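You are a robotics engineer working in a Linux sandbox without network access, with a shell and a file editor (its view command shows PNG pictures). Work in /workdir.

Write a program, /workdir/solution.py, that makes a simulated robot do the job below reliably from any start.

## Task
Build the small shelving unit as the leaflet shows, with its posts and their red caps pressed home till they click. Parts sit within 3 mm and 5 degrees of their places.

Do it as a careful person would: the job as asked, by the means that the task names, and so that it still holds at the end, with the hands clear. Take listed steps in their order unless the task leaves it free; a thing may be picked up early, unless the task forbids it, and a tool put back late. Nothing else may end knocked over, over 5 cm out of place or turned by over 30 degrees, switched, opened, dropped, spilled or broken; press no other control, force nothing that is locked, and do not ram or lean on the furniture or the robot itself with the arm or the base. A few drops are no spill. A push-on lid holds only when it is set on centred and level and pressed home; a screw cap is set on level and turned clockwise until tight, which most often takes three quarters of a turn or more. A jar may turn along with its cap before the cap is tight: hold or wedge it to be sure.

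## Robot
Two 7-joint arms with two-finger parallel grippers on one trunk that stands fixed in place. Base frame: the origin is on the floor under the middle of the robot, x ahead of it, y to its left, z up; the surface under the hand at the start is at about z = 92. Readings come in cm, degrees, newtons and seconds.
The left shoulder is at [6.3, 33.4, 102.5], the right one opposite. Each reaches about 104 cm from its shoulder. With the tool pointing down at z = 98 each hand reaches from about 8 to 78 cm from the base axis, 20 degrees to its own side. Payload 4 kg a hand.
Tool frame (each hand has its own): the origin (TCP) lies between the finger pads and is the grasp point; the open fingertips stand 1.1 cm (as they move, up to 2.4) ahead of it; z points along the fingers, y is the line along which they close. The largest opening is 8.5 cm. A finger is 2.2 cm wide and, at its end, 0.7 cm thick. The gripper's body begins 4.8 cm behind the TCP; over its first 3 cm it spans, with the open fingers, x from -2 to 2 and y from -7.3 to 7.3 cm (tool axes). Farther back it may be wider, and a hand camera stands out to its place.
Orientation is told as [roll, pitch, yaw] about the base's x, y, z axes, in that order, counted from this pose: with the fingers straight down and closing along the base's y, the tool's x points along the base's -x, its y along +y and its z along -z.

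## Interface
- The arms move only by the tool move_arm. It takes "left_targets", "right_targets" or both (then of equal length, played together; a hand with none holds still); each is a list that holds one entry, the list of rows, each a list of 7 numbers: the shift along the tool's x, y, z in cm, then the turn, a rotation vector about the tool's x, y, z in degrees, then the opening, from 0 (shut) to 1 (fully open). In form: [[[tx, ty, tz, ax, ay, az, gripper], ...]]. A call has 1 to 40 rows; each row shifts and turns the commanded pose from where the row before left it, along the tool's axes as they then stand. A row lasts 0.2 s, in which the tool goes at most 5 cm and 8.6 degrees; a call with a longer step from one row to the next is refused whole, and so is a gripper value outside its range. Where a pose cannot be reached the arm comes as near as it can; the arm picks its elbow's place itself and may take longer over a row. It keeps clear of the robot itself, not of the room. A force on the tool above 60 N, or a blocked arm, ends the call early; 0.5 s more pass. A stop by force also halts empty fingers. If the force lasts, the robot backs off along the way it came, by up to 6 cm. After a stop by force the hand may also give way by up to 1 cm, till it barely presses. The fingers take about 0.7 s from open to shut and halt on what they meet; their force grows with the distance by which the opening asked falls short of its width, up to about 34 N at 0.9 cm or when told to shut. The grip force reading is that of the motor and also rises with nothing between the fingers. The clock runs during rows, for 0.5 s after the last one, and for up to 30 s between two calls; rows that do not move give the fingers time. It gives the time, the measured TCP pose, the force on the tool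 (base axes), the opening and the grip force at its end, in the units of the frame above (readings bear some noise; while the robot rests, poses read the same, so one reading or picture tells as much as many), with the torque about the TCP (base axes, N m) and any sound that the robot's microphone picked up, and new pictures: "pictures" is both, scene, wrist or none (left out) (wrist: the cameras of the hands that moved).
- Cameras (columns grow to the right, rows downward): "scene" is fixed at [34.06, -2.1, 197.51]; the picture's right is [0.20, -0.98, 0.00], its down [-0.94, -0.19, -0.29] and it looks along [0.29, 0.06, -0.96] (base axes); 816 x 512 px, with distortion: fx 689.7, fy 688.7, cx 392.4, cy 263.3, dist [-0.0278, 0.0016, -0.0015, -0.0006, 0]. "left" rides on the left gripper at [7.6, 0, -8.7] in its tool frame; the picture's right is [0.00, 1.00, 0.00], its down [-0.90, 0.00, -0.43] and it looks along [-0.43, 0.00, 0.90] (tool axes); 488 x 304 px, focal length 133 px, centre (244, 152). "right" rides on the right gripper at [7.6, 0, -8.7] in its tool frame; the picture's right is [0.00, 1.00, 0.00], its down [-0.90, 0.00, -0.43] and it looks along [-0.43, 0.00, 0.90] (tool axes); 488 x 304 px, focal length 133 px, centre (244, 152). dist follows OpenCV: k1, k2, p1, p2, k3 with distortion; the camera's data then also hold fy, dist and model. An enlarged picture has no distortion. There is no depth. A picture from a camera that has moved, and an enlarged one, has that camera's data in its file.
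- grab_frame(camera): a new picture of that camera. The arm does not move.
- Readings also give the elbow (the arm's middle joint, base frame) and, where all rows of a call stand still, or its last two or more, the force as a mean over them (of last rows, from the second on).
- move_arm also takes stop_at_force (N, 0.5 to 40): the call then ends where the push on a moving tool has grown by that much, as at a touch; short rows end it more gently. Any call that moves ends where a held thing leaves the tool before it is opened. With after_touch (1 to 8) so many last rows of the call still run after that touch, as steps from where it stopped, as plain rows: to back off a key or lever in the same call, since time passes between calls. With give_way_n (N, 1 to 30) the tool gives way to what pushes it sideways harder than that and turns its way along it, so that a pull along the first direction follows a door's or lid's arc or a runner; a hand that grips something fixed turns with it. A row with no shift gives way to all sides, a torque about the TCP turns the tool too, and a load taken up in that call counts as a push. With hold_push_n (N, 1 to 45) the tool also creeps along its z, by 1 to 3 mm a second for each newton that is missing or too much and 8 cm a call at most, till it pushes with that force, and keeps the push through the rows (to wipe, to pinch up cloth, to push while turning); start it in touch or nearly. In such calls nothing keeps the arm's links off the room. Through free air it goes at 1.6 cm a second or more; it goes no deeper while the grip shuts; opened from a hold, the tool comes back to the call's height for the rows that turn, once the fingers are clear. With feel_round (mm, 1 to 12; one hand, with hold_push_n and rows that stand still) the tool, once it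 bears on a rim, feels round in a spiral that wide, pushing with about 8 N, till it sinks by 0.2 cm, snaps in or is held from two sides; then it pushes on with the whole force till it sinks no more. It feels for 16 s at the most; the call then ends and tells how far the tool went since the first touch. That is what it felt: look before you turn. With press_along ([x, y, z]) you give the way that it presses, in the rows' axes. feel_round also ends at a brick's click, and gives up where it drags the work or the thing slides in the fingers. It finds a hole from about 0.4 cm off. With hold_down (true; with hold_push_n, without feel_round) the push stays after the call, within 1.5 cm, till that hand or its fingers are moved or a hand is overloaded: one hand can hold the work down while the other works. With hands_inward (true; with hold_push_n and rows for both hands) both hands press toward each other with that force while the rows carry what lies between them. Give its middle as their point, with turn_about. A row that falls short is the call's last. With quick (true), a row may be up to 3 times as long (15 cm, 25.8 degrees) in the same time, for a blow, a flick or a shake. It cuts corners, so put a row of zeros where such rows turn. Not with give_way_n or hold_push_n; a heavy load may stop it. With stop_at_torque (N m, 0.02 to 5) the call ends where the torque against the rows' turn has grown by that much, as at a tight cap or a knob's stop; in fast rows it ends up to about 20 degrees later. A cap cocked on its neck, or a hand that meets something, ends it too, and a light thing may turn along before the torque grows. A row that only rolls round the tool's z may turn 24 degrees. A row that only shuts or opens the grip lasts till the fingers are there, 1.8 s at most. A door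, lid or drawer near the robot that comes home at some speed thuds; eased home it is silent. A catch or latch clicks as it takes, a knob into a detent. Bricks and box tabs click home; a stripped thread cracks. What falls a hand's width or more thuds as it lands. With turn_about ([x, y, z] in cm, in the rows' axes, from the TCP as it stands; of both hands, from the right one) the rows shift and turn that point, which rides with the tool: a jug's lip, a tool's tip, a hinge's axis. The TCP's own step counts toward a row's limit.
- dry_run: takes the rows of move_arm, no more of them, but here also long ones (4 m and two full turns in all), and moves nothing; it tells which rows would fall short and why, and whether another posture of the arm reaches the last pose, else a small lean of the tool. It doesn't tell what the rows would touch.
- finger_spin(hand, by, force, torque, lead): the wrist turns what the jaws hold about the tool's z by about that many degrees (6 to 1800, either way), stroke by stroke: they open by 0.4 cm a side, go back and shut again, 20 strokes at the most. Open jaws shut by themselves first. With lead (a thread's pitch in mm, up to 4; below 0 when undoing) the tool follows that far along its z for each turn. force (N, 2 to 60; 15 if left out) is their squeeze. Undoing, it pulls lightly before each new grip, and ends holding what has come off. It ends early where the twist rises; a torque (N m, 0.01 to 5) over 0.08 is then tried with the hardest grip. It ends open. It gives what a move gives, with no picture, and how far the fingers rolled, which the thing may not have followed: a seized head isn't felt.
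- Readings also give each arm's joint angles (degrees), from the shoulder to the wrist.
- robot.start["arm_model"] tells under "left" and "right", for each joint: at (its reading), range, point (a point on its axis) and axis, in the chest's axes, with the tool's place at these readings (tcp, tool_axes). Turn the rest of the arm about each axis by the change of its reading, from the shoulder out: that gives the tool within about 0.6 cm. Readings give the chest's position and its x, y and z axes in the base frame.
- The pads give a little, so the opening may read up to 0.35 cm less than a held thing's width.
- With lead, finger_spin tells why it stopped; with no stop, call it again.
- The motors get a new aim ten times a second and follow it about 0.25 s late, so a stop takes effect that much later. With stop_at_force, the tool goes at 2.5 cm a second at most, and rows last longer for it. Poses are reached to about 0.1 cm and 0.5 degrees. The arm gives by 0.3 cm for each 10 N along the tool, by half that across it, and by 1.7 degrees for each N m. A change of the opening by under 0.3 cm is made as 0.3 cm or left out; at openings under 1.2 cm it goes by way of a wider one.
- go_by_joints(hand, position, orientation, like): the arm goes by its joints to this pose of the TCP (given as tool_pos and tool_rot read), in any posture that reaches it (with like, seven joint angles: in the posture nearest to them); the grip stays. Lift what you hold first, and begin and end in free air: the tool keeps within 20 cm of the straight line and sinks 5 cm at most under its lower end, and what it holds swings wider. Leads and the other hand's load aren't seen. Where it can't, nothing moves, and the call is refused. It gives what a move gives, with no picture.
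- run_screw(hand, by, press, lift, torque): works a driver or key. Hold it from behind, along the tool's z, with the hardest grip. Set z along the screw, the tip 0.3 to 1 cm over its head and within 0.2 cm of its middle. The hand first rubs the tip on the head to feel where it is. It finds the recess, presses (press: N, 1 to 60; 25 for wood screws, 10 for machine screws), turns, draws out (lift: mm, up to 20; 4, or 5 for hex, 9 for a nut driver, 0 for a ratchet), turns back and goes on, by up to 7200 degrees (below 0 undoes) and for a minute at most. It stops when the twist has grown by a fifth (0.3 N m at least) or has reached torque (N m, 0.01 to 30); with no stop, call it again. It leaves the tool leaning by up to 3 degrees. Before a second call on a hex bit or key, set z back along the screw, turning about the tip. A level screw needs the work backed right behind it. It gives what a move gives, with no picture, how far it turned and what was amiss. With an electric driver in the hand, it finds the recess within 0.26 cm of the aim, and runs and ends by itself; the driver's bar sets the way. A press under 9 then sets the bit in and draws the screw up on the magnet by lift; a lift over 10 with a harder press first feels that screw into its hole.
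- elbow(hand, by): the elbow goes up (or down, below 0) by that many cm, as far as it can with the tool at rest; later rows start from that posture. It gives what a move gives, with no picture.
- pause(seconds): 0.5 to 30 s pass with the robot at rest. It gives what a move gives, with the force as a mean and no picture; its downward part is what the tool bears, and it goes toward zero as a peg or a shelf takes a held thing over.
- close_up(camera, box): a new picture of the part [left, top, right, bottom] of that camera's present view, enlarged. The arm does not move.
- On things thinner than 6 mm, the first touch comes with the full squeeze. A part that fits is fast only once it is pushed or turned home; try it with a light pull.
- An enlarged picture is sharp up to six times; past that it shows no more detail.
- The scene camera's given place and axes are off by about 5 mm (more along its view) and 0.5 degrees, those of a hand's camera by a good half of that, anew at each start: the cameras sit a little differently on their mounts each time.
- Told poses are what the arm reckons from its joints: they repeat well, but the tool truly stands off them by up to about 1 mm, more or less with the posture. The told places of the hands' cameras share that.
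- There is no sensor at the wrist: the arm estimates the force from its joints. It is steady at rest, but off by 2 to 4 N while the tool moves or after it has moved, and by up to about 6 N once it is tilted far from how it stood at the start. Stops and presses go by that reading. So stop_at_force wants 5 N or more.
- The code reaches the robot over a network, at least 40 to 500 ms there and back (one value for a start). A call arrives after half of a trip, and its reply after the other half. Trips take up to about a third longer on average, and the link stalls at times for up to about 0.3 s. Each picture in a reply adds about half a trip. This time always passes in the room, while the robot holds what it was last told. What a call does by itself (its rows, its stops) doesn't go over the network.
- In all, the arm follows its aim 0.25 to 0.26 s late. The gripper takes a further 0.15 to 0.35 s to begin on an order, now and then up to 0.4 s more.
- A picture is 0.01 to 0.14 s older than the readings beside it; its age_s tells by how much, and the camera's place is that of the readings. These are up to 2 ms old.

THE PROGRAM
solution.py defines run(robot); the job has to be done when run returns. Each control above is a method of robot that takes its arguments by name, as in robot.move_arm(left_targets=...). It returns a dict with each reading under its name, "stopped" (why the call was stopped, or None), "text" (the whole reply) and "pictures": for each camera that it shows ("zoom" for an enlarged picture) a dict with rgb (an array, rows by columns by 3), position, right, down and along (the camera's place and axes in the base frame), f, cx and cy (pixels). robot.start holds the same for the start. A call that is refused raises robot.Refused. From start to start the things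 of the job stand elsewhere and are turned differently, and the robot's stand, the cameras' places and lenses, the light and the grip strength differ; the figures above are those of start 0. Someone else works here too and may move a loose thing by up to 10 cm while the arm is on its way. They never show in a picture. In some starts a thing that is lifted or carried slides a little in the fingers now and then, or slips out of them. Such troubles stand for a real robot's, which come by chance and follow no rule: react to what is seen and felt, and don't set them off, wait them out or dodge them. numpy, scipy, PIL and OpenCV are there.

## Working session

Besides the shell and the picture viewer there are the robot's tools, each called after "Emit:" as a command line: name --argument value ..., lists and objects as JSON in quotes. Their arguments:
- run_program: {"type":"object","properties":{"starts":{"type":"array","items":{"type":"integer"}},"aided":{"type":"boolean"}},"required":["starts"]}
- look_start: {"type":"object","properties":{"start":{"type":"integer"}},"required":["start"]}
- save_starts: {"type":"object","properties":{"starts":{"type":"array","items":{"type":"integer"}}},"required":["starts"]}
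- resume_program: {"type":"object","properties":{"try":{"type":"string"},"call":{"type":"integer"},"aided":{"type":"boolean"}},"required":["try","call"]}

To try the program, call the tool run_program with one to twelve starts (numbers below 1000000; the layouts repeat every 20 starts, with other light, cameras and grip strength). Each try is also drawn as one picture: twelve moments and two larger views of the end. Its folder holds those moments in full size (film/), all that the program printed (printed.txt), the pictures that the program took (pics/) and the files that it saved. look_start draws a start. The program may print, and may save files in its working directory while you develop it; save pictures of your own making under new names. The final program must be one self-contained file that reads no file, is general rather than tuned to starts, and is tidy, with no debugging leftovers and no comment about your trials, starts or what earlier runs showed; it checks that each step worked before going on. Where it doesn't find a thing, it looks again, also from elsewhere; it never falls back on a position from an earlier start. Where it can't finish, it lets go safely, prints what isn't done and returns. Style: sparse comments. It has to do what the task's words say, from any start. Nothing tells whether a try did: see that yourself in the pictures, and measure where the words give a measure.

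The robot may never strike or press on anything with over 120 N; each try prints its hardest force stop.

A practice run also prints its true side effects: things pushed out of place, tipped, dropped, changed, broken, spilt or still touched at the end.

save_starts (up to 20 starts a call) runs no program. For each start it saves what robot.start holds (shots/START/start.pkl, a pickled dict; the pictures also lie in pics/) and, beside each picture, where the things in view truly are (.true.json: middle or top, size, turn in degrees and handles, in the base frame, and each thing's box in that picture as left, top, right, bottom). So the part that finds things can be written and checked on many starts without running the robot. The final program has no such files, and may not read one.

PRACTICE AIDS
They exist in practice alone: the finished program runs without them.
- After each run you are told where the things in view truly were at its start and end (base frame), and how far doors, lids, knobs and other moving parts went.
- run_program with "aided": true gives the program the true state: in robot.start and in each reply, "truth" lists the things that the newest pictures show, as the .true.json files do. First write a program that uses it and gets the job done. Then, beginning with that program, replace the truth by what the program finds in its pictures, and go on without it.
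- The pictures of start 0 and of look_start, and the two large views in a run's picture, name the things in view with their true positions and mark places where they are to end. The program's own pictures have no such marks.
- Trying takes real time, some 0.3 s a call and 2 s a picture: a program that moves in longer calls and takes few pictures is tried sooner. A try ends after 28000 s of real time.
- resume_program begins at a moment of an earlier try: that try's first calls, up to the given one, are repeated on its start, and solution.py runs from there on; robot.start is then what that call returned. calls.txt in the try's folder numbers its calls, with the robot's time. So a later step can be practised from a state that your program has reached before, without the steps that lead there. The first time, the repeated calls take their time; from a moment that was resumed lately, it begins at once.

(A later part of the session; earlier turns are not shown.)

```bash
cd /workdir/dev && cat c_vision.py; cat z_log.py
```

```text
def ramp(x, low, high):
    return np.clip((x - low) / (high - low), 0, 1)


def above_most(x):
    return ramp(x - np.percentile(x, 85), 0, 0.07)


FEATURES = {
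    "yellow": lambda r, g, b: ramp((g - b) / (g + 12), 0.42, 0.76),
    "blue": lambda r, g, b: ramp((b - r) / (b + 12), 0.1, 0.55),
    "red": lambda r, g, b: ramp((r - g) / (r + 12), 0.28, 0.6),
    "brown": lambda r, g, b: above_most((r - g) / (r + 12)),
    "wood": lambda r, g, b: ramp((r - b) / (r + 12), 0.18, 0.4),
    "white": lambda r, g, b: ramp(b / (r + 12), 0.6, 0.85) * ramp(b, 60, 130),
    "gaudy": lambda *rgb: np.log(2 * np.max(rgb, 0) - np.min(rgb, 0) + 10),
    "dark": lambda r, g, b: -np.log(r + g + 30),
    "any": lambda r, g, b: np.log(np.dstack([r, g, b]) + 15),
}
FEATURES["paired"] = FEATURES["any"]
COLOURS = {"short spacer": "yellow", "long spacer": "blue", "cap": "red"}


def strokes(start, end, count):
    """Cuts the way between two batches of values into so many strokes of five values each."""
    share = ((np.arange(count)[:, None] + np.linspace(0.1, 0.9, 5)) / count)[..., None]
    return start[:, None, None] * (1 - share) + end[:, None, None] * share


def curve(start, end, count):
    """Strokes between two places given as (radius, angle, height)."""
    ends = [np.stack(np.broadcast_arrays(*place), -1) for place in (start, end)]
    radius, angle, height = np.moveaxis(strokes(*ends, count), -1, 0)
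    return np.stack([radius * np.cos(angle), radius * np.sin(angle), height], -1)


def rim(eye, radius, length, depth=0.0):
    """A circle in that end of a cylinder which faces the eye, if one does."""
    above = eye[:, 2] > length / 2
    height = np.where(above, length - depth, depth)
    radius = radius * (np.abs(eye[:, 2] - length / 2) - length / 2 > 0.2 * np.hypot(eye[:, 0], eye[:, 1]))
    return curve((radius, 0, height), (radius, np.where(above, 2, -2) * np.pi, height), 4)


def tangents(eye, radius):
    facing = np.arctan2(eye[:, 1], eye[:, 0])
    half = np.arccos(radius / np.maximum(np.hypot(eye[:, 0], eye[:, 1]), radius))
    return facing + half, facing - half


def flanks(eye, radius, low, high, count, taper=0.0):
    """The straight edges of a cylinder, in pairs: the right ones, then the left ones."""
    right, left = tangents(eye, radius)
    return np.concatenate([curve((radius, right, low), (radius - taper, right, high), count),
                           curve((radius - taper, left, high), (radius, left, low), count)[:, ::-1]], 1)


def ends(eye, radius, length, top=(0, 0), bottom=(0, 0)):
    """The curved edges of a cylinder whose ends may be bevelled by (radius, length)."""
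    right, left = tangents(eye, radius)
    arcs = []
    for (inward, along), z, sign, start, end in ((top, length, 1, right, left), (bottom, 0, -1, left, right)):
        flat = along * np.hypot(eye[:, 0], eye[:, 1]) > inward * np.abs(eye[:, 2] - z)
        r, height, beyond = radius - inward * flat, z - sign * along * ~flat, sign * (eye[:, 2] - z) > 0
        arcs.append(curve((r, start, height), (r, end + sign * 2 * np.pi * beyond, height), 3))
    return np.concatenate(arcs, 1)


def tube(eye, radius, length, count, bevel=(0, 0)):
    lines = [flanks(eye, radius, 0, length - bevel[1], count), ends(eye, radius, length, bevel)]
    if any(bevel):
        lines.insert(0, flanks(eye, radius, length - bevel[1], length, 1, bevel[0]))
    return np.concatenate(lines, 1)


def slab(eye, size, count, margin=0.0):
    """Silhouette of a flat box, seen from above."""
    corners = np.sign(CORNERS) * size / 2
    lines = []
    for a, b in zip(corners, np.roll(corners, -1, 0)):
        way = unit(b - a)
        level = np.outer((eye - a) @ np.cross(way, UP) < 0, UP * size[2])
        lines.append(strokes(a + way * margin + level, b - way * margin + level, count))
    return np.concatenate(lines, 1)


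def within(frame, eye, lines):
    return apply(frame, lines(apply(np.linalg.inv(frame), eye)))


def outline(kind, eye, close=False):
    """(feature, strokes) that eyes at these places in a part's frame see; the feature lies to their left."""
    if kind in ROUND:
        radius, length = ROUND[kind]
        if kind == "post":
            return [("paired", flanks(eye, radius, POST_BEVEL[1], length - POST_BEVEL[1], 6)),
                    ("any", ends(eye, radius, length, POST_BEVEL, POST_BEVEL)),
                    ("any", rim(eye, radius - POST_BEVEL[0], length))]
        if kind == "post top":
            return [("any", tube(eye, radius, length, 1, POST_BEVEL)[:, :-3]), ("any", rim(eye, radius - POST_BEVEL[0], length))]
        if kind == "post shaft":
            return [("any", flanks(eye, radius, 0, length, 1))]
        if kind == "holder":
            return [("brown", tube(eye, radius, length, 1))]
        if kind == "cap":
            return [("red", tube(eye, radius, length, 1, CAP_BEVEL)), ("dark", rim(eye, BORE * (eye[:, 2] < 0), length, CHAMFER))]
        lines = [(COLOURS[kind], tube(eye, radius, length, 2)), ("dark", rim(eye, BORE, length, CHAMFER))]
        if close:
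            # The glossy sides lose their colour when they are seen at a slant.
            lines += [("any", flanks(eye, radius, 0, length / 2, 1)), ("any", ends(eye, radius, length)),
                      ("any", rim(eye, radius, length))]
        return lines
    if kind == "leaflet":
        return [("white", within(LEAFLET_SHEET, eye, lambda e: slab(e, LEAFLET, 4)))]
    if kind == "socket":
        return [("dark", rim(eye, BORE, SOCKET_TOP, CHAMFER))]
    if kind == "base":
        return [("dark", slab(eye, PLATE, 3))] + [("dark", rim(eye, BORE, SOCKET_TOP, CHAMFER) + c) for c in CORNERS]
    # A shelf is darker than the board, but on the table only its bores are.
    wire, bore = ("any", ("any", "any", "dark")) if kind == "shelf on table" else ("dark", ("any",))
    lines = [("dark", slab(eye, 2 * CORNERS[0] + 2 * RAIL_RADIUS, 2, 2.0))]
    for a, b in zip(CORNERS, np.roll(CORNERS, -1, 0)):
        way, length = unit(b - a), np.linalg.norm(b - a)
        rail = pose(a + UP * (SHELF_HEIGHT - RAIL_RADIUS), np.array([UP, np.cross(way, UP), way]).T)
        lines += [(wire, within(rail, eye, lambda e: flanks(e, RAIL_RADIUS, 1.5, length - 1.5, 2))),
                  (wire, tube(eye - a, SLEEVE_RADIUS, SHELF_HEIGHT, 1) + a)]
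        lines += [(feature, rim(eye, BORE, SHELF_HEIGHT, CHAMFER) + a) for feature in bore]
    return lines


class View:
    """One picture of a hand's camera."""

    def __init__(self, picture, arm, distance, masked=True):
        self.arm, self.scale = arm, picture["f"] / distance
        self.rgb = picture["rgb"].astype(np.float32)
        axes = np.array([picture["right"], picture["down"], picture["along"]]).T
        self.told = pose(picture["position"], Rotation.from_matrix(axes).as_matrix())
        self.f, self.centre = picture["f"], np.float32([picture["cx"], picture["cy"]]) - 0.5
        self.earlier = None
        self.hidden = np.zeros(self.rgb.shape[:2], np.uint8)
        self.hide([apply(arm.frame, piece) for piece in hand_pieces(arm.width)[:9] if masked])

    def hide(self, pieces):
        self.maps, self.hidden = {}, self.hidden.copy()
        for piece in pieces:
            cv2.fillConvexPoly(self.hidden, cv2.convexHull(self.project(piece).clip(-9999, 9999).astype(np.int32)), 1)

    def without(self, parts):
        view = copy.copy(self)
        view.hide([part.points() for part in parts])
        return view

    @property
    def frame(self):
        return nudged(self.told, self.arm.mount)

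    def pixels(self, local):
        return local[..., :2] / np.maximum(local[..., 2:], 1e-3) * self.f + self.centre

    def project(self, points):
        return self.pixels(apply(np.linalg.inv(self.frame), points))

    def covers(self, kind, frames):
        points = Part(kind, np.eye(4)).core() @ frames[:, :3, :3].transpose(0, 2, 1) + frames[:, None, :3, 3]
        return np.any(np.all(np.abs(self.project(points) / PICTURE - 0.5) < 0.5, 2), 1) | (kind == "socket")

    def sample(self, feature, blur, pixels):
        if (feature, blur) not in self.maps:
            image = cv2.GaussianBlur(FEATURES[feature](*cv2.split(self.rgb)), (0, 0), blur)
            image[self.hidden > 0] = np.nan
            self.maps[feature, blur] = image
        flat = pixels.reshape(len(pixels), -1, 2).clip(-9, 9999)
        values = cv2.remap(self.maps[feature, blur], flat, None, cv2.INTER_LINEAR, borderValue=(np.nan,) * 4)
        return values.reshape(*pixels.shape[:-1], -1)

    def at(self, feature, points):
        """The feature where each of the points is seen; NaN for those out of sight."""
        return self.sample(feature, 1.0, self.project(points).astype(np.float32))[..., 0]

    def match(self, kind, frames, blur):
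        """For each pose: the mean contrast along the part's outline, and the share of it that is in sight."""
        local = np.linalg.inv(self.frame) @ frames
        eye = -np.einsum("nji,nj->ni", local[:, :3, :3], local[:, :3, 3])
        blur = 2 ** (np.round(2 * np.log2(max(0.7, blur * self.scale))) / 2)
        scores, seen, weights = [], [], []
        for feature, lines in outline(kind, eye, self.scale > 20):
            points = lines.reshape(len(lines), -1, 3) @ local[:, :3, :3].transpose(0, 2, 1) + local[:, None, :3, 3]
            points = points.reshape(lines.shape).astype(np.float32)
            pixels = self.pixels(points)
            way = np.gradient(pixels, axis=2)
            length = np.linalg.norm(way, axis=-1, keepdims=True) + 1e-6
            left = way[..., ::-1] * np.float32([1, -1]) / length * float(1.2 * blur + 0.4)
            step = self.sample(feature, blur, pixels + left) - self.sample(feature, blur, pixels - left)
            seen.append(np.isfinite(step[..., 0]).mean(2))
            step = np.nan_to_num(step).mean(2)
            step = step[..., 0] if step.shape[-1] == 1 else np.sqrt(np.mean(step ** 2, -1))
            if feature == "paired":
                step = np.tile(np.sqrt(np.prod(np.split(step, 2, 1), 0)), 2)
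            scores.append(step / (np.abs(step) + 0.25))
            weights.append(np.clip(length.sum((2, 3)) * points[:, :, 2, 2] / self.f, 1e-6, 1.5))
        return [np.average(np.hstack(values), 1, np.hstack(weights)) for values in (scores, seen)]


def rate(kind, views, frames, blur):
    """How well each pose explains the views, from about 0 to 0.7."""
    sums = np.zeros((2, len(frames)))
    for view in views:
        inside = np.flatnonzero(view.covers(kind, frames))
        for batch in np.array_split(inside, len(inside) // 2000 + 1) if len(inside) else ():
            sums[:, batch] += view.match(kind, frames[batch], blur)
    return mean_score(*sums, len(views))


def novelty(kind, views, frames, blur):
    """The rating, less that for what was already to be seen there in earlier pictures."""
    scores = rate(kind, views, frames, blur)
    best = np.argsort(-scores)[:3000]
    earlier = rate(kind, [view.earlier for view in views if view.earlier], frames[best], blur)
    out = np.full(len(frames), -1.0)
    out[best] = scores[best] - 0.7 * np.maximum(0, earlier)
    return out


def post_ends(view, frames):
    """For each pose of a post: how clearly its top shows, with a shaft below it and none above."""
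    top = frames @ pose(UP * (ROUND["post"][1] - ROUND["post top"][1]))
    return sum(weight * rate(kind, [view], top @ pose(UP * z), 0.02)
               for kind, z, weight in (("post top", 0, 1), ("post shaft", -1.2, 0.5), ("post shaft", 1.05, -0.5)))


def mean_score(total, seen, count):
    return total / np.maximum(seen + 0.1, min(0.4 * count, 1.3))


def middles(kind, frames):
    return frames[:, :3, 3] + frames[:, :3, 2] * Part(kind, frames[0]).height / 2


def refine(part, views, spread, finest=0.04, effort=70, stiffness=0.002, riders=()):
    """The best pose near the part's, and its score; spread holds shifts and turns about its own middle.

    Riders are other parts that move with it.
    """
    spread = np.array([*spread[:3], *np.radians(spread[3:])])
    free = np.flatnonzero(spread)
    middle = pose(UP * part.height / 2)
    sights = [(view, other.kind, np.linalg.inv(part.frame) @ other.frame) for view in views for other in (part, *riders)
              if view.covers(other.kind, other.frame[None])[0]]
    if not sights:
        return part, 0.0

    def frames(samples):
        six = np.zeros((len(samples), 6))
        six[:, free] = samples * spread[free]
        moves = np.tile(np.eye(4), (len(six), 1, 1))
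        moves[:, :3, :3], moves[:, :3, 3] = Rotation.from_rotvec(six[:, 3:]).as_matrix(), six[:, :3]
        return part.frame @ middle @ moves @ np.linalg.inv(middle)

    def weigh(batch, blur):
        return np.sum([view.match(kind, batch @ place, blur) for view, kind, place in sights], 0)

    random = np.random.default_rng(0)
    best, cover = np.zeros(len(free)), np.eye(len(free))
    for blur in np.geomspace(max(0.4 * np.median(spread[:3]), finest), finest, 8 + 2 * len(free)):
        samples = np.vstack([best, random.multivariate_normal(best, cover, effort * len(free))])
        total, seen = weigh(frames(samples), blur)
        score = total / (seen.mean() + 0.1) - stiffness * np.sum(samples ** 2, 1)
        elite = samples[np.argsort(-score)[:len(samples) // 8]]
        cover = 0.3 * cover + (elite - best).T @ (elite - best) / len(elite)
        best = elite.mean(0)
    frame = frames(best[None])
    return Part(part.kind, frame[0]), mean_score(*weigh(frame, finest), len(views))[0]


def search(kind, views, frames, blur, spread, count, rating=rate):
    """The best few poses among the frames, refined, with their scores; no two are in the same place."""
    scores, places, found = rating(kind, views, frames, blur), middles(kind, frames), []
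    for _ in range(count if len(frames) else 0):
        best = np.argmax(scores)
        part = refine(Part(kind, frames[best]), views, spread, 0.08, 30)[0]
        found.append((part, rating(kind, views, part.frame[None], 0.08)[0]))
        for place in (places[best], part.middle):
            scores[np.linalg.norm(places - place, axis=1) < max(3.5 * blur, part.height / 3)] = -1
    return sorted(found, key=lambda pair: -pair[1])


def base_in(view, base):
    """Where one view shows the base, allowing for a camera that is not calibrated, and the score."""
    return refine(base, [view], (0.6, 0.6, 0, 0, 0, 1.5), 0.08, 30)


def calibrate(base, views):
    """Finds the base, the board's height and how each camera sits on its mount from the sockets in all views."""
    arms, marks, mouth = list(dict.fromkeys(view.arm for view in views)), [], UP * (SOCKET_TOP - CHAMFER)
    for view in views:
        frame = base_in(view, base)[0].frame
        for corner in CORNERS:
            socket, score = refine(Part("socket", frame @ pose(corner)), [view], (0.25, 0.25, 0, 0, 0, 0))
            if score > 0.3:
                marks.append((view, corner + mouth, view.project(socket.foot + mouth)))

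    def misses(x):
        frame = nudged(base.frame, [*x[:3], 0, 0, x[3]])
        for arm, mount in zip(arms, x[4:].reshape(-1, 6)):
            arm.mount = mount
        off = [(view.project(apply(frame, point)) - pixel) / view.f / 0.002 for view, point, pixel in marks]
        return np.concatenate(off + [arm.mount / np.repeat([0.25, 0.005], 3) for arm in arms])

    fit = optimize.least_squares(misses, np.zeros(4 + 6 * len(arms)), loss="soft_l1", f_scale=2.0, x_scale="jac")
    good = np.sum(np.abs(misses(fit.x)[:2 * len(marks)]).reshape(-1, 2).max(1) < 4)
    return Part("base", nudged(base.frame, [*fit.x[:3], 0, 0, fit.x[3]])), good


import pickle as _pickle, time as _time, traceback as _tb
np.set_printoptions(precision=2, suppress=True, linewidth=200)
_out = open('moves.txt', 'w'); _print = print
def note(*a):
    _print(*a, file=_out, flush=True)
def print(*a):
    note(*a); _print(*a)
class _Logger:
    def __init__(self, robot):
        self._r = robot; self.start = robot.start; self.Refused = robot.Refused; self.log = []; self.n = 0; self.tag=''; self.last=robot.start; self.events=[]
    def __getattr__(self, name):
        f = getattr(self._r, name)
        def call(**kw):
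            self.n += 1
            try:
                o = f(**kw)
            except self._r.Refused as e:
                note('  #%d REFUSED' % self.n, name, str(e)[:200]); raise
            if 'time' in o: self.last = {k: v for k, v in o.items() if k not in ('pictures', 'text')}
            if name in ('move_arm', 'go_by_joints', 'pause'):
                s = kw.get('hand') or ('left' if 'left_targets' in kw else 'right')
                extra = [l[:90].replace('stopped in row','STOP').replace(' hand): the','') for l in o['text'].split('\n') if not l.startswith(('left_', 'right_', 'chest', 'time', 'left joints', 'right joints'))]
                opts = {k: v for k, v in kw.items() if k in ('stop_at_force', 'hold_push_n', 'give_way_n', 'feel_round')}
                note('  #%d %.0fs %s %s' % (self.n, o['time'], name[:2], s[0]), o[s + '_tool_pos'], o[s + '_tool_rot'], 'F', o[s + '_contact_force'], 'w', o[s + '_grip_width'], o[s + '_gripper_force'],
                      ('dq %.0f' % np.abs(np.array(kw['like']) - o[s + '_joint angles']).max()) if 'like' in kw else '', opts or '', extra or '')
            for cam, p in (o.get('pictures') or {}).items():
                if o.get('truth') and _B: _truth[:] = o['truth']
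                self.log.append(dict(n=self.n, tag=self.tag, camera=kw.get('camera', cam), pic=p, state=self.last, truth=o.get('truth')))
            return o
        return call
_B = []; _truth = []; _stocks = []
def _R(): return _B[0].arms[0].robot
_NAMES = {"post": "steel post", "cap": "post cap", "shelf": "basket shelf", "short spacer": "short spacer", "long spacer": "long spacer"}
def _err(part):
    T = [t for t in _truth if t['name'] == _NAMES[part.kind]]
    if not T: return ''
    t = min(T, key=lambda t: np.linalg.norm(t['centre'] - part.middle))
    return 'ERR %s tilt %s/%.0f' % ((part.middle - t['centre']).round(2), t['tilt'], angle_between(part.axis, UP))
def _p(part): return '%s %s ax %s' % (part.kind, part.middle.round(2), part.axis.round(2))
def _wrap(cls, name, before=None, after=None):
    f = getattr(cls, name)
    def g(self, *a, **k):
        if before: before(self, *a, **k)
        out = f(self, *a, **k)
        if after: after(out, self, *a, **k)
        return out
    setattr(cls, name, g)
def _snap(what, **k):
    S = _B[0].scene
    _R().events.append(dict(what=what, n=_R().n, scene=_pickle.dumps(dict(base=S.base.frame, board=(S.board.frame, S.board.size), **{n: [(p.kind, p.frame) for p in getattr(S, n)] for n in ('fixed', 'loose', 'built')})), **k))
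_wrap(Builder, '__init__', after=lambda o, s, r: _B.append(s))
_refine = refine
def refine(part, views, spread, *a, **k):
    seen, score = _refine(part, views, spread, *a, **k)
    if not a and 'effort' not in k and part.kind in _NAMES: note('refine', 'in hand' if _B[0].active.load is not None else '', _p(seen), 'moved', (seen.middle - part.middle).round(2), 'turned %.1f score %.2f' % (angle_between(seen.axis, part.axis), score), _err(seen))
    return seen, score
def _stock0(self, seat):
    _stocks.append(seat)
    if _time.process_time() > 1100 or sum(s is seat for s in _stocks) > 3: raise Trouble('dev limit')
    _R().grab_frame(camera='scene'); _snap('stock', kind=seat.kind, seat=seat.frame)
    print('TRUTH', [(t['centre'], t['tilt'], t['yaw']) for t in _truth if t['name'] == _NAMES[seat.kind] and (t['tilt'] > 3 or seat.kind == 'shelf')])
_wrap(Builder, 'take_stock', _stock0, lambda o, s, seat: print('FOUND', [(p.middle.round(1).tolist(), round(angle_between(p.axis, UP))) for p in s.scene.loose if p.kind == seat.kind and (not p.upright or seat.kind == 'shelf')], 'missing', s.scene.missing(seat.kind), 'cpu %.0f' % _time.process_time()))
_wrap(Scene, 'find_clutter', after=lambda o, s, v: note('clutter', len(s.clutter)))
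def _fill0(self, seat): note('=== FILL', seat.kind, seat.foot.round(2)); _R().tag = seat.kind
_wrap(Builder, 'fill', _fill0)
_wrap(Builder, 'examine', lambda s, g: (note('examine', _p(g), _err(g)), _snap('examine', kind=g.kind, frame=g.frame)))
_wrap(Scene, 'identify', after=lambda o, s, p, v: note('identify', _p(o[0]), 'score %.2f' % o[1], len(v), 'views', _err(o[0])))
_wrap(Scene, 'sight_stack', after=lambda o, s, v, play: note('sight_stack', o[0].foot.round(2), 'shift %.2f score %.2f' % o[1:], len(v), 'views'))
_wrap(Scene, 'move_stack', lambda s, b: print('MOVE STACK', s.base.foot.round(2), b.foot.round(2), '%.2f' % b.offset(s.base)))
_wrap(Builder, 'lower', after=lambda o, s, arm, t, m: (note if o else print)('lower', arm.load.kind, o, (arm.held().foot - t[:3, 3]).round(2)))
_wrap(Builder, 'measure_load', after=lambda o, s, arm: note('load slid', (arm.hold.tool @ arm.load.frame)[:3, 3].round(2)))
_wrap(Builder, 'grasp', lambda s, arm, part, hold: (note if part.upright else print)('grasp', arm.side, _p(part), 'hold', hold.tool[:3, 3].round(2), hold.tool[:3, 2].round(2), _err(part)))
_wrap(Builder, 'put_down', lambda s, arm, spot: print('put_down', _p(spot)))
_wrap(Builder, 'press_home', after=lambda o, s, part: print('press_home', _p(part), 'clicked', not s.awaits_click(part)))
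_wrap(Builder, 'place', after=lambda o, s, arm, seat: (print if s.awaits_click(seat) else note)('placed', seat.kind, 'clicked', not s.awaits_click(seat)))
_rate = rate
def rate(kind, views, frames, blur):
    out = _rate(kind, views, frames, blur)
    if blur == 0.15: note('rate', kind, '%.2f' % out.max())
    return out
for _n in ('build', 'finish'):
    def _mk(f):
        def g(self):
            try: return f(self)
            except Exception: print(_tb.format_exc()[-900:]); raise
        return g
    setattr(Builder, _n, _mk(getattr(Builder, _n)))
_run = run
def run(robot):
    r = _Logger(robot); t = _time.process_time()
    try:
        _run(r)
    finally:
        print('cpu', round(_time.process_time() - t), 'pictures', len(r.log), 'calls', r.n)
        _pickle.dump(dict(start=robot.start, log=r.log, events=r.events, mounts={a.side: a.mount for a in _B[0].arms}, base=_B[0].scene.base and _B[0].scene.base.frame), open('log.pkl', 'wb'))
```

```bash
cd /workdir/dev && cat d_scene.py; cat y_drop.py inj.sh fake.py plan0.py
```

```text
KIT = {"shelf": 2, "long spacer": 4, "short spacer": 4, "cap": 4, "post": 4}
STANDS = {"post": "holder", "short spacer": "peg", "long spacer": "peg"}
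SURE = {"base": 0.45, "stack": 0.2, "leaflet": 0.2, "shelf": 0.3, "holder": 0.24, "post": 0.22,
        "short spacer": 0.3, "long spacer": 0.3, "cap": 0.3}
SURE_NEARBY = {"shelf": 0.34, "post": 0.38, "short spacer": 0.36, "long spacer": 0.36, "cap": 0.42}
CLUTTER = (7.0, 24.0)


def table_top(level):
    return Solid(pose([58, 2.5, level - 10]), (66, 135, 10))


def spots(floor, step, rise=0.0, margin=0.0):
    """Points all over the top of a flat solid."""
    x, y, z = floor.size
    return apply(floor.frame, box_points((margin - x / 2, margin - y / 2, z + rise), (x / 2 - margin, y / 2 - margin, z + rise), step))


def yaws(start, stop, step, first=np.eye(3)):
    return [turn("z", angle) @ first for angle in np.arange(start, stop, step)]


def looseness(part, shift):
    """A spread of so much along each of the part's axes, with turns that move its ends about as far."""
    if part.kind == "shelf":
        return np.array([1, 1, 1, 7, 5, 4]) * shift
    angle = np.degrees(1 / (part.height / 2 + 1.5))
    return np.array([1, 1, 1, angle, angle, 0]) * shift


class Scene:
    """What is known to be on the table."""

    def __init__(self):
        self.board = self.base = None
        self.fixed, self.loose, self.built, self.clutter = [], [], [], []

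    @property
    def level(self):
        return self.base.foot[2]

    @property
    def parts(self):
        return [self.base] + self.fixed + self.loose + self.built

    def solids(self, without=()):
        if self.base is None:
            return [Solid(pose([60, 0, TABLE_Z - 10]), (300, 300, 10)), Solid(pose([80, 0, TABLE_Z]), (70, 300, 21.5))]
        table = Solid(pose([60, 0, self.level - BOARD_THICKNESS - 10]), (300, 300, 10))
        return [table, self.board, *self.clutter] + [solid for part in self.parts if part not in without for solid in part.solids()]

    def floors(self):
        plates = [part.solids()[0] for part in self.parts if part.kind in ("base", "shelf") and part.upright]
        return [table_top(self.level - BOARD_THICKNESS), self.board] + plates

    def find_base(self, views):
        frames = poses(spots(table_top(TABLE_Z), 2.5, 1.0), yaws(0, 180, 12))
        rivals = [base for base, _ in search("base", views, frames, 1.2, (1.2, 1.2, 0.8, 0, 0, 5), 4)]
        scores = [np.sort([base_in(view, base)[1] for view in views])[-4:].mean() for base in rivals]
        if max(scores) < SURE["base"]:
            return False
        self.set_base(calibrate(rivals[np.argmax(scores)], views)[0], views)
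        frames = poses(spots(self.board, 2.5), yaws(-60, 61, 10))
        leaflet, score = search("leaflet", views, frames, 1.5, (1.5, 1.5, 0, 0, 0, 5), 2)[0]
        self.fixed = [leaflet] if score > SURE["leaflet"] else []
        return True

    def set_base(self, base, views):
        """Also outlines the board, as the patch of wood at the level of the base."""
        self.base = base
        x, y = np.meshgrid(np.arange(20, 105, 0.25), np.arange(-65, 75, 0.25))
        points = np.dstack([x, y, np.full_like(x, self.level)])
        wood = np.fmin.reduce([view.at("wood", points) for view in views]) > 0.5
        labels = ndimage.label(ndimage.binary_opening(wood, iterations=2))[0]
        patch = labels == np.argmax(np.bincount(labels.ravel(), labels.ravel() > 0))
        middle, size, angle = cv2.minAreaRect(points[patch][:, :2].astype(np.float32))
        self.board = Solid(pose([*middle, self.level - 3], turn("z", angle)), (size[0] + 0.25, size[1] + 0.25, 3))
        for part in self.fixed + self.loose:
            part.frame[2, 3] = self.level

    def find_clutter(self, views):
        """Fences off other things on the table: they are where no view shows its dull top."""
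        cells = spots(self.floors()[0], 5.0)
        cells = cells[self.board.distance(cells) > 5]
        patches = cells[:, None] + box_points((-2.5, -2.5, 0), (2.5, 2.5, 0), 0.5)
        gaudy = np.fmin.reduce([view.at("gaudy", patches) for view in views])
        taken = np.mean(gaudy > np.nanmedian(gaudy) + 0.72, 1) > 0.07
        self.clutter = [Solid(pose(cell), CLUTTER) for cell in cells[taken]]

    def sight_stack(self, views, play):
        """Where the base with all that is built on it is seen, by how much that differs, and the score."""
        riders = [part for part in self.built if part.kind == "post"] + self.built[4:][-4:]
        seen, score = refine(self.base, views, (play, play, 0, 0, 0, 4 * play), 0.06, 30, riders=riders)
        return seen, seen.offset(self.base), score

    def move_stack(self, base):
        for part in self.built:
            part.frame = base.frame @ np.linalg.inv(self.base.frame) @ part.frame
        self.base = base

    def is_free(self, kind, frames):
        """Whether a part could be in these poses; it may be on a stand or threaded on a post."""
        core = Part(kind, np.eye(4)).core() @ frames[:, :3, :3].transpose(0, 2, 1) + frames[:, None, :3, 3]
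        mates = ("holder",) if kind == "post" else ("peg", "post")
        return clearance(core, self.solids([part for part in self.fixed + self.built if part.kind in mates]), 1.0) > 0.2

    def missing(self, kind):
        return KIT[kind] - sum(part.kind == kind for part in self.loose + self.built)

    def is_new(self, part):
        return all(part.offset(other) > 1.2 for other in self.loose + self.built if other.kind == part.kind)

    def standing(self, kind, views):
        """Places where parts of the kind seem to stand on the board, with their scores."""
        if kind == "shelf":
            frames, blur, spread = poses(spots(self.board, 2.5), yaws(0, 180, 12)), 1.0, (1.2, 1.2, 0.5, 0, 0, 5)
        else:
            frames, blur, spread = poses(spots(self.board, 1.0)), 0.5, (0.5, 0.5, 0, 0, 0, 0)
        frames = frames[self.is_free(kind, frames)]
        found = search("holder" if kind == "post" else kind, views, frames, blur, spread, 2 * self.missing(kind) + 2)
        if kind == "post":
            found = [refine(Part(kind, holder.frame), views, (0.2, 0.2, 0, 0, 0, 0), 0.08)
                     for holder, score in found if score > SURE["holder"]]
        for part, _ in found:
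            part.frame[2, 3] = self.level
        return [(part, score) for part, score in found if score > SURE[kind]]

    def find_kit(self, views):
        for kind in filter(self.missing, KIT):
            for part, _ in self.standing(kind, views):
                if self.missing(kind) and self.is_free(kind, part.frame[None])[0]:
                    self.loose.append(part)
        return not any(map(self.missing, KIT))

    def add_stands(self):
        self.fixed += [Part(STANDS[part.kind], part.frame.copy()) for part in self.loose if part.kind in STANDS]

    def sight(self, part, views, spread, **options):
        """Refines the pose of a loose part against the ground that it is on."""
        corners = apply(part.frame, CORNERS) * (1, 1, 0) + UP * (self.level - 1)
        kind = "shelf on table" if part.kind == "shelf" and self.board.distance(corners).max() > 0 else part.kind
        seen, score = refine(Part(kind, part.frame), views, spread, **options)
        return Part(part.kind, seen.frame), score

    def forget_gone(self, views):
        for part in list(self.loose):
            seen = sum(view.covers(part.kind, part.frame[None])[0] for view in views)
            if seen > 1 and self.sight(part, views, looseness(part, 0.15), finest=0.08, effort=20)[1] < SURE[part.kind]:
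                self.loose.remove(part)

    def fallen_poses(self, kind, views):
        """Poses on any floor in which a coloured part would be where its colour is seen."""
        radius, length = ROUND[kind]
        frames = []
        for floor in self.floors():
            for rise, rotations in ((length / 2, [np.eye(3)]), (radius, yaws(0, 180, 15, LYING))):
                points = spots(floor, 0.8, rise)
                colour = np.fmax.reduce([view.at(COLOURS[kind], points[None])[0] for view in views])
                frames.append(poses(points[colour > 0.5], rotations) @ pose(-UP * length / 2))
        return np.vstack(frames)

    def fallen_posts(self, views):
        """Bars in single pictures, each with its ends at all heights along their lines of sight."""
        radius, length = ROUND["post"]
        table = table_top(self.level + radius)
        lattice = box_points((0, -75, -75), (0, 75, 75), (1, 0.6, 3.0))
        flat = np.vstack([pose(table.frame[:3, 3] + UP * 10, rotation) @ poses(lattice) for rotation in yaws(0, 180, 3.6, LYING)])
        flat = flat[table.distance(middles("post", flat) - UP) < 0]
        rises = box_points((-1.2, -1.2, -2), (17, 17, 2), (0.6, 0.6, 2))
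        rises = rises[rises[:, :2].min(1) < 7]
        frames = []
        for view in views:
            eye = view.frame[:3, 3]
            for bar, _ in search("post", [view], flat, 0.25, (0, 0.3, 2, 1.5, 0, 0), 3, novelty):
                ends = apply(bar.frame, [UP * 0, UP * length])
                ends = ends + (eye - ends) * rises[:, :2, None] / (eye[2] - table.top)
                axes = unit(ends[:, 1] - ends[:, 0])
                feet = ends.mean(1) + axes * (rises[:, 2:] - length / 2)
                frames.append(poses(feet))
                frames[-1][:, :3, :3] = along(axes)
        return np.vstack(frames)

    def fallen_shelves(self, seat):
        """Poses caught on the posts, and for each place and heading the pose that sinks lowest."""
        tilts = [turn("xy", angles) for angles in itertools.product((-24, -12, 0, 12, 24), repeat=2)]
        frames = [seat.frame @ poses(box_points((-4, -4, 0), (4, 4, 16), 2.0), [a @ b for a in yaws(-12, 13, 12) for b in tilts])]
        grid = box_points((0, -90, 0), (120, 90, 0), 0.5).reshape(241, -1, 3)
        relief = np.max([solid.top * (solid.distance(grid + UP * (solid.top - 0.1)) < 0.3)
                         for solid in self.solids() if solid.frame[2, 2] > 0.99], 0)
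        places = spots(self.floors()[0], 2.5) * (1, 1, 0)
        tilts = np.array([turn("xy", angles) for angles in itertools.product((0, 7, -7, 16, -16, 30, -30, 50, -50), (0, 5, -5, 12, -12, 25, -25))])
        for spin in yaws(0, 180, 12):
            undersides = box_points(-CORNERS[0], CORNERS[0], 2.0) @ (spin @ tilts).transpose(0, 2, 1)
            cells = ((places[:, None, None, :2] + undersides[..., :2] - grid[0, 0, :2]) * 2 + 0.5).astype(int)
            heights = np.max(relief[cells[..., 0], cells[..., 1]] - undersides[..., 2], 2)
            frames.append(poses(places + np.outer(heights.min(1), UP)))
            frames[-1][:, :3, :3] = spin @ tilts[heights.argmin(1)]
        return np.vstack(frames)

    def guesses(self, kind, views, seat):
        """Where a missing part may be, likeliest first; the slower searches run only when they are asked for."""
        views = [view.without([part for part in self.loose + self.built if part.kind == kind != "shelf"]) for view in views]
        if kind == seat.kind and rate(kind, views, seat.frame[None], 0.2)[0] > 0.7 * SURE[kind]:
            yield seat
        yield from (part for part, _ in self.standing(kind, views))
        if kind == "shelf":
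            frames, blur = self.fallen_shelves(seat), 1.0
        else:
            frames, blur = (self.fallen_posts(views), 0.25) if kind == "post" else (self.fallen_poses(kind, views), 0.4)
        frames = frames[self.is_free(kind, frames)]
        found = search(kind, views, frames, blur, looseness(Part(kind, np.eye(4)), blur), self.missing(kind) + 2, novelty)
        yield from (part for part, score in found if score > 0.4 * SURE[kind])

    def identify(self, part, views):
        """The pose near the given one that fits the views best, and its score."""
        spread = looseness(part, 0.4) * (1, 1, 3 if part.kind == "post" else 1, 1, 1, 1)
        seen, score = self.sight(part, views, spread, effort=30)
        if part.kind == "cap":
            # It looks much the same whichever way it lies, but for its bore.
            fits = [refine(Part.around("cap", seen.middle, axis), views, (0.15, 0.15, 0.15, swivel, 0, 0), effort=30)
                    for axis, swivel in [(UP, 0), (-UP, 0)] + [(spin[0], 15) for spin in yaws(0, 360, 40)]]
            bores = rate("socket", views, np.array([cap.frame @ end_for_end(SOCKET_TOP) for cap, _ in fits]), 0.04)
            seen, score = fits[np.argmax(0.3 * bores + [score for _, score in fits])]
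        return self.settle(seen), score

    def settle(self, part):
        """Puts the part exactly on the floor that it seems to lie or stand on."""
        x, y, z = part.middle
        tops = [floor.top for floor in self.floors() if floor.top < z and floor.distance(np.array([x, y, floor.top - 0.1])) < 0]
        top = max(tops, default=self.level - BOARD_THICKNESS)
        if part.kind == "shelf":
            heading = np.degrees(np.arctan2(part.frame[1, 0], part.frame[0, 0]))
            rests = [Part("shelf", pose([x, y, top], turn("z", heading)))]
        else:
            axis = part.axis if part.kind == "cap" else part.axis * np.copysign(1, part.axis[2])
            part = Part.around(part.kind, part.middle, axis)
            rests = [Part.around(part.kind, np.array([x, y, top + ROUND[part.kind][0]]), unit(axis * (1, 1, 0) + 1e-9)),
                     Part.around(part.kind, np.array([x, y, top + part.height / 2]), np.copysign(UP, axis[2]))]
        return next((rest for rest in rests if rest.offset(part) < 0.4), part)

    def clearings(self, kind):
        """Free places where a part can be laid down, the roomiest first."""
        if kind == "shelf":
            rests, margin = [Part(kind, pose(rotation=spin)) for spin in yaws(0, 180, 90)], 12
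        else:
            rests, margin = [Part.around(kind, UP * ROUND[kind][0], np.array([0, y, 0])) for y in (1.0, -1.0)], 3.5
        table = spots(self.floors()[0], 1.5, 0, 12)
        points = np.vstack([spots(self.board, 1.5, 0, margin), table[self.board.distance(table) > 11]])
        space = points[:, None] + np.vstack([rest.core() for rest in rests] + [ring(3, 9, 6), ring(4, 17, 6)])
        merit = clearance(space, self.solids()[2:], 6.0) - 0.05 * np.linalg.norm(points[:, :2] - (50, 0), axis=1)
        for _ in range(4):
            best = points[np.argmax(merit)]
            merit[np.linalg.norm(points - best, axis=1) < 10] = -99
            yield from (Part(kind, shifted(rest.frame, best), True) for rest in rests)


_DROP = dict(KINDS)
_rng = []; _due = [None]; _seen = [None]; _cpu = [0]; _dropped = Counter()
def _rand():
    if not _rng: _rng.append(np.random.default_rng(int(_R().start['pictures']['scene']['rgb'].astype(np.int64).sum()) + SEED))
    return _rng[0]
_read = Arm.read
def _rd(self, reply):
    _cpu[0] = _time.process_time(); _read(self, reply)
Arm.read = _rd
def _left(arm):
    if arm.load is None or not _B: return None
    now = _R().last['time'] + _time.process_time() - _cpu[0]
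    if arm.source is not _seen[0]:
        _seen[0] = arm.source; tag = len(_B[0].scene.built)
        go = _dropped[tag] < REPEAT and arm.source.upright and _rand().random() < _DROP.get(arm.load.kind, 0)
        _due[0] = now + _rand().uniform(1, 9) if go else None
        _dropped[tag] += bool(go)
    return None if _due[0] is None else _due[0] - now
_line, _swing = Arm.line, Arm.swing
def _drop(self, way, k):
    _due[0] = None; kind = self.load.kind; print('DROP', _p(self.held())); self.load = None
    self.opening = (self.width + 1.2) / FULL_OPENING
    _line(self, way[min(k + 5, len(way) - 1)], 1.5)
    self.robot.pause(seconds=1)
    raise Astray(f'the {kind} was dropped')
def _l(self, goal, step=3.0, **o):
    t = _left(self); way = between(self.aim, goal, min(step, 1.5), 4.0); T = 0.2 * len(between(self.aim, goal, step, 7.0)) + 0.5
    if t is None or t > T or o: return _line(self, goal, step, **o)
    k = int(max(t, 0) / T * len(way))
    if k: _line(self, way[k - 1], step)
    _drop(self, way, k)
def _s(self, goal, q):
    t = _left(self); T = 2.6
    if t is None or t > T: return _swing(self, goal, q)
    way = between(self.frame, goal, 1.5, 4.0); k = int(max(t, 0) / T * len(way))
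    if k: _swing(self, way[k - 1], self.q + (q - self.q) * k / len(way))
    _drop(self, way, k)
Arm.line, Arm.swing = _l, _s
_wrap(Builder, 'measure_load', lambda s, arm: _due.__setitem__(0, None))
_seats = Builder.seats
Builder.seats = lambda self: _seats(self)[:LAST]
#!/bin/sh
# usage: inj.sh KINDS LAST SEED REPEAT
cd /workdir/dev && sed "s/KINDS/$1/; s/LAST/$2/; s/SEED/$3/; s/REPEAT/${4:-1}/" y_drop.py > /tmp/y_drop.py && ./mk.sh z_log.py /tmp/y_drop.py
"""kinematic stand-in for the robot with stubbed vision: exercises the planner and the flow"""
import pickle, sys, time, numpy as np
from scipy.spatial.transform import Rotation
for f in ('a_geom','b_motion','c_vision','d_scene','e_build'): exec(compile(open(f'/workdir/dev/{f}.py').read(),f,'exec'))
np.set_printoptions(precision=1,suppress=True,linewidth=200)
YS=(-11,-17.2,-23.4,-29.6)
def stock(S):
    S.base=Part('base',pose([62,8,93.2],turn('z',90))); S.board=Solid(pose([72.9,7.8,90.2]),(49,84.7,3))
    S.fixed=[Part('leaflet',pose([76.8,7.9,93.2]))]
    S.loose=[Part(k,pose([x,y,93.2])) for k,x in (("post",73.5),("long spacer",66.5),("short spacer",59.5),("cap",53)) for y in YS]+[Part('shelf',pose([63,y,93.2])) for y in (28.1,43.1)]
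    return True
def _clutter(S,v): S.clutter=[Solid(pose([x,y,92]),CLUTTER) for x,y in [[25.0, -60.0], [30.0, -60.0], [30.0, 55.0], [30.0, 60.0], [34.0, 50.0], [34.0, 55.0], [34.0, 60.0], [34.0, 65.0], [39.0, -60.0], [39.0, -55.0], [39.0, 55.0], [39.0, 60.0], [44.0, -60.0],[44,-55],[30,-55],[62,-60]]]
Scene.find_clutter=_clutter
Scene.find_base=lambda S,v: stock(S); Scene.find_kit=lambda S,v: True; Scene.set_base=lambda S,b,v: None
def calibrate(base,views): return base,40
def refine(part,*a,**k): return part,0.65
def rate(kind,views,frames,blur): return np.full(len(frames),0.5*(kind!='post top'))
class FV: told=np.eye(4)
Arm.view=lambda *a,**k: FV()
class Fake:
    class Refused(Exception): pass
    def __init__(s,start=6):
        s.start=pickle.load(open(f'/workdir/shots/{start}/start.pkl','rb')); s.st={k:v for k,v in s.start.items() if k!='pictures'}; s.st['text']=''
        s.ch={n:Chain(s.start,n) for n in('left','right')}; s.n=0; s.swings=0; s.width=0; s.snap=True
    def set(s,n,F,q):
        s.n+=1; s.st[n+'_tool_pos']=np.round(F[:3,3],2).tolist(); s.st[n+'_tool_rot']=np.round(Rotation.from_matrix(F[:3,:3]@DOWN_TOOL).as_euler('xyz',degrees=True),2).tolist(); s.st[n+'_joint angles']=q.tolist()
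    def move_arm(s,**kw):
        n='left' if 'left_targets' in kw else 'right'
        F=pose(s.st[n+'_tool_pos'],turn('xyz',s.st[n+'_tool_rot'])@DOWN_TOOL); q=np.array([s.st[n+'_joint angles']])
        for r in kw[n+'_targets'][0]:
            F=nudged(F,np.r_[r[:3],np.radians(r[3:6])]); q,_=s.ch[n].solve(q,F,3)
        if 'stop_at_force' in kw and getattr(s,'B').active.load is not None and len(kw[n+'_targets'][0])<40: F=shifted(F,UP*1.2)
        s.st['text']='heard snap' if 'hold_push_n' in kw and (s.snap or s.B.active.load is None) else ''
        s.st[n+'_grip_width']=(r[6]*8.5 or s.width); s.set(n,F,q[0]); return dict(s.st)
    def go_by_joints(s,hand,position,orientation,like):
        s.swings+=1; s.st['text']=''; s.set(hand,pose(position,turn('xyz',orientation)@DOWN_TOOL),np.array(like)); return dict(s.st)
def setup(start=6,verbose=True):
    R=Fake(start); B=R.B=Builder(R); t=time.time(); B.prepare()
    if verbose: print('prepare',R.n,round(time.time()-t))
    _t=Builder.travel
    def travel(self,arm,plans):
        n=R.swings; m=R.n; p=_t(self,arm,plans); z=p.path[-1][:3,2]
        if verbose: print('   ',arm.side[0],'legs',R.swings-n,'lifts',R.n-m-R.swings+n,'cost %.1f'%p.cost,'at',p.path[-1][:3,3],'head %.0f'%np.degrees(np.arctan2(z[1],z[0])),'tops',[round(f[2,3]-p.path[-1][2,3],1).item() for f in p.path[:2]],end=';')
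        return p
    Builder.travel=travel
    _g=Builder.grasp
    def grasp(self,arm,part,hold): R.width=hold.width; _g(self,arm,part,hold); 
    Builder.grasp=grasp
    return R,B
if __name__=='__main__':
    R,B=setup(int(sys.argv[1]) if len(sys.argv)>1 else 6); R.snap=len(sys.argv)<3
    for seat in B.seats():
        t=time.time(); print(seat.kind[:5],end=''); B.fill(seat); print(' %.1fs'%(time.time()-t))
    B.finish(); print(R.n)
import sys; args=sys.argv[1:]; sys.argv=sys.argv[:1]; __name__='x'
exec(open('/workdir/dev/fake.py').read())
sys.path.insert(0,'/workdir/dev'); from show import load
src=open('/workdir/dev/tv.py').read(); exec(src[src.index('def restore'):])
R,B=setup(6,False); S=B.scene
import os
def events(run):
    f=f'/tmp/ev_{run}.pkl'
    if not os.path.exists(f): pickle.dump(load(run)['events'],open(f,'wb'))
    return pickle.load(open(f,'rb'))
def cases(run):
    for ev in events(run):
        if ev['what']=='stock': seat=Part(ev['kind'],ev['seat']); continue
        restore(S,ev); part=S.settle(Part(ev['kind'],ev['frame'])); S.loose.append(part); yield part,seat
def head(f): return round(np.degrees(np.arctan2(f[1,2],f[0,2])))
```

```bash
cd /tmp && export OMP_NUM_THREADS=1 OPENBLAS_NUM_THREADS=1 && time timeout 500 python /workdir/dev/fake.py 6 2>&1 | tail -25 | cut -c1-230; cat /tmp/mc.py; cat /tmp/bad.txt | head -c 600
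```

```text
prepare 30 1
post    r legs 1 lifts 0 cost 0.0 at [ 66.5  16.9 103.8] head 10 tops [6.0, 15.0]; 2.6s
post    r legs 1 lifts 0 cost 0.0 at [ 66.5  -0.9 103.8] head -10 tops [6.0, 15.0]; 2.4s
post    r legs 4 lifts 0 cost 0.0 at [ 56.5  16.9 103.8] head 10 tops [6.0, 15.0]; 2.5s
post    r legs 5 lifts 0 cost 0.0 at [ 56.5  -0.9 103.8] head -10 tops [6.0, 15.0]; 2.8s
short    l legs 6 lifts 0 cost 0.0 at [66.8 17.5 99.8] head -70 tops [21.0, 21.0]; 2.5s
short    r legs 3 lifts 0 cost 3.0 at [66.7 -1.5 99.8] head 60 tops [21.0, 21.0]; 2.1s
short    r legs 5 lifts 0 cost 0.1 at [56.5 16.8 99.8] head 20 tops [21.0, 21.0]; 2.7s
short    r legs 1 lifts 0 cost 0.0 at [56.5 -0.8 99.8] head -20 tops [21.0, 21.0]; 2.6s
shelf    l legs 7 lifts 0 cost 10.7 at [ 57.    6.7 103.8] head -90 tops [16.5, 6.0]; 3.9s
long     r legs 5 lifts 0 cost 0.0 at [ 66.8  16.5 108.2] head 70 tops [13.5, 12.0]; 2.6s
long     r legs 4 lifts 0 cost 0.0 at [ 66.8  -1.5 108.2] head 70 tops [13.5, 12.0]; 2.9s
long     r legs 5 lifts 0 cost 0.1 at [ 56.5  16.9 108.2] head 10 tops [13.5, 12.0]; 2.7s
long     r legs 1 lifts 0 cost 0.0 at [ 56.5  -0.9 108.2] head -10 tops [13.5, 12.0]; 2.9s
shelf    l legs 5 lifts 0 cost 5.9 at [ 57.    6.7 112.5] head -90 tops [7.5, 4.5]; 1.3s
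cap    l legs 5 lifts 0 cost 0.1 at [ 66.4  16.6 114.6] head 30 tops [4.5, 6.0]; 3.8s
cap    r legs 4 lifts 0 cost 0.0 at [ 66.6  -1.6 114.6] head 60 tops [4.5, 6.0]; 3.5s
cap    r legs 5 lifts 0 cost 0.1 at [ 56.9  16.3 114.6] head 80 tops [4.5, 6.0]; 3.7s
cap    r legs 4 lifts 0 cost 0.0 at [ 56.3  -0.8 114.6] head -20 tops [4.5, 6.0]; 3.4s
383
exec(open('/workdir/dev/plan0.py').read())
SEATS=B.seats(); FULL=list(S.loose); FIXED=list(S.fixed)
def stage(k):
    S.built=[B.seated(s) for s in SEATS[:k]]; S.loose=list(FULL); S.fixed=FIXED; src=None
    for s in SEATS[:k+1]:
        src=min((p for p in S.loose if p.kind==s.kind),key=lambda p:np.linalg.norm(p.middle-B.seated(s).middle)); S.loose.remove(src)
    return SEATS[k],src
def sample(seed):
    r=np.random.default_rng(seed); k=r.choice([0,1,2,3,0,1,2,3,4,5,6,7,9,10,11,12,14,15,16,17]); seat,src=stage(k); kind=seat.kind; rad,L=ROUND[kind]
    solids=S.solids()
    while True:
        t=np.clip(r.uniform(-0.5,1.4),0,1); xy=(src.foot*(1-t)+B.seated(seat).foot*t)[:2]+r.normal(0,3+L/4,2)-(8*np.sin(np.pi*t),0)
        a=r.uniform(0,np.pi); ax=np.array([np.cos(a),np.sin(a),0]); 
        top=max(f.top for f in S.floors() if f.distance(np.array([*xy,f.top-0.1]))<0)
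        def free(p): return clearance(apply(p.frame,np.outer(np.linspace(rad*0.6,L-rad*0.6,20),UP)),solids)>rad-0.03
        p=Part.around(kind,np.array([*xy,top+rad]),ax)
        if not free(p): continue
        d=np.cross(ax,UP)*r.choice([-1,1])
        for _ in range(int(r.exponential(6)/0.1)):
            q=Part(kind,shifted(p.frame,d*0.1))
            if not free(q):
                # swing round the contact
                alt=[Part.around(kind,p.middle+d*0.1,turn('z',s)@p.axis) for s in (0.7,-0.7,3,-3)]; alt=[x for x in alt if free(x)]
                if not alt: break
                q=alt[0]; d=np.cross(q.axis,UP)*np.sign(np.cross(q.axis,UP)@d)
            p=q
        x,y,_=p.middle; top=max([f.top for f in S.floors() if f.distance(np.array([x,y,f.top-0.1]))<0 and f.top<p.middle[2]],default=0)
        p=Part.around(kind,np.array([x,y,top+rad]),p.axis)
        if top and free(p): S.loose.append(p); return k,p
def pickable(p):
    for name,ways in (('plain',holds(p.kind)),('make',makeshift_holds(p.kind))):
        for i,h in enumerate(ways):
            c=B.efforts(p,h,True).min()
            if c<np.inf: return name,i,round(float(c),1)
if args:
  for seed in eval(args[0]):
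    k,p=sample(seed); t=time.time(); print(seed,k,p.kind,p.middle,round(np.degrees(np.arctan2(p.axis[1],p.axis[0]))),pickable(p),'%.0fs'%(time.time()-t),flush=True)
0,1,4,5,6,7,13,14,21,31,35,36,37,39,44,45,47,49,51,52,55,59,62,63,70,74,75,76,82,84,86,89,90,92,94,106,110,111,112,113,114,116,118,119,120,121,124,125,126,131,138,142,153,158,170,172,177,183,187,191,192,196,197,198,205,206,208,216,219,225,228,229,238,239,241,242,243,246,249,256,261,262,272,293,298,
real	0m52.539s
user	0m52.294s
sys	0m0.214s
```

```bash
cat /tmp/t61.py; ls /workdir; ls /workdir/runs 2>/dev/null | tail -5
```

```text
exec(open('/workdir/dev/plan0.py').read())
_rw=Arm.roundabout_way
def rw(s,*a):
    t=time.time(); o=_rw(s,*a); print('   roundabout',o and len(o),'%.1fs'%(time.time()-t)); return o
Arm.roundabout_way=rw
_g=Builder.grasp
def g(s,arm,part,hold): print('   grasp',arm.side,part.middle,hold.tool[:3,3],hold.tool[:3,2]); _g(s,arm,part,hold)
Builder.grasp=g
_p=Builder.put_down
def p(s,arm,spot): print('   put',spot.middle,spot.frame[:2,0]); _p(s,arm,spot)
Builder.put_down=p
for run in('019_start52','019_start55'):
  for k,(part,seat) in enumerate(cases(run)):
    if part.kind!='shelf' or (run[-1]=='2' and k>1 and 0): continue
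    S.loose=[q for q in S.loose if q.kind!='shelf' or q is part]
    print(run,part.middle,part.axis); t=time.time()
    try:
        for i in range(4):
            if B.bring(seat): print('   done'); break
    except Trouble as x: print('   ',x)
    for a in B.arms: a.load=None
    B.park(B.active); print('   %.0fs'%(time.time()-t))
dev
dev_bak_0300
dev_bak_0410
pics
runs
shots
solution.py
start0
020_start59
020_start60
020_start61
021_start56
021_start62
```

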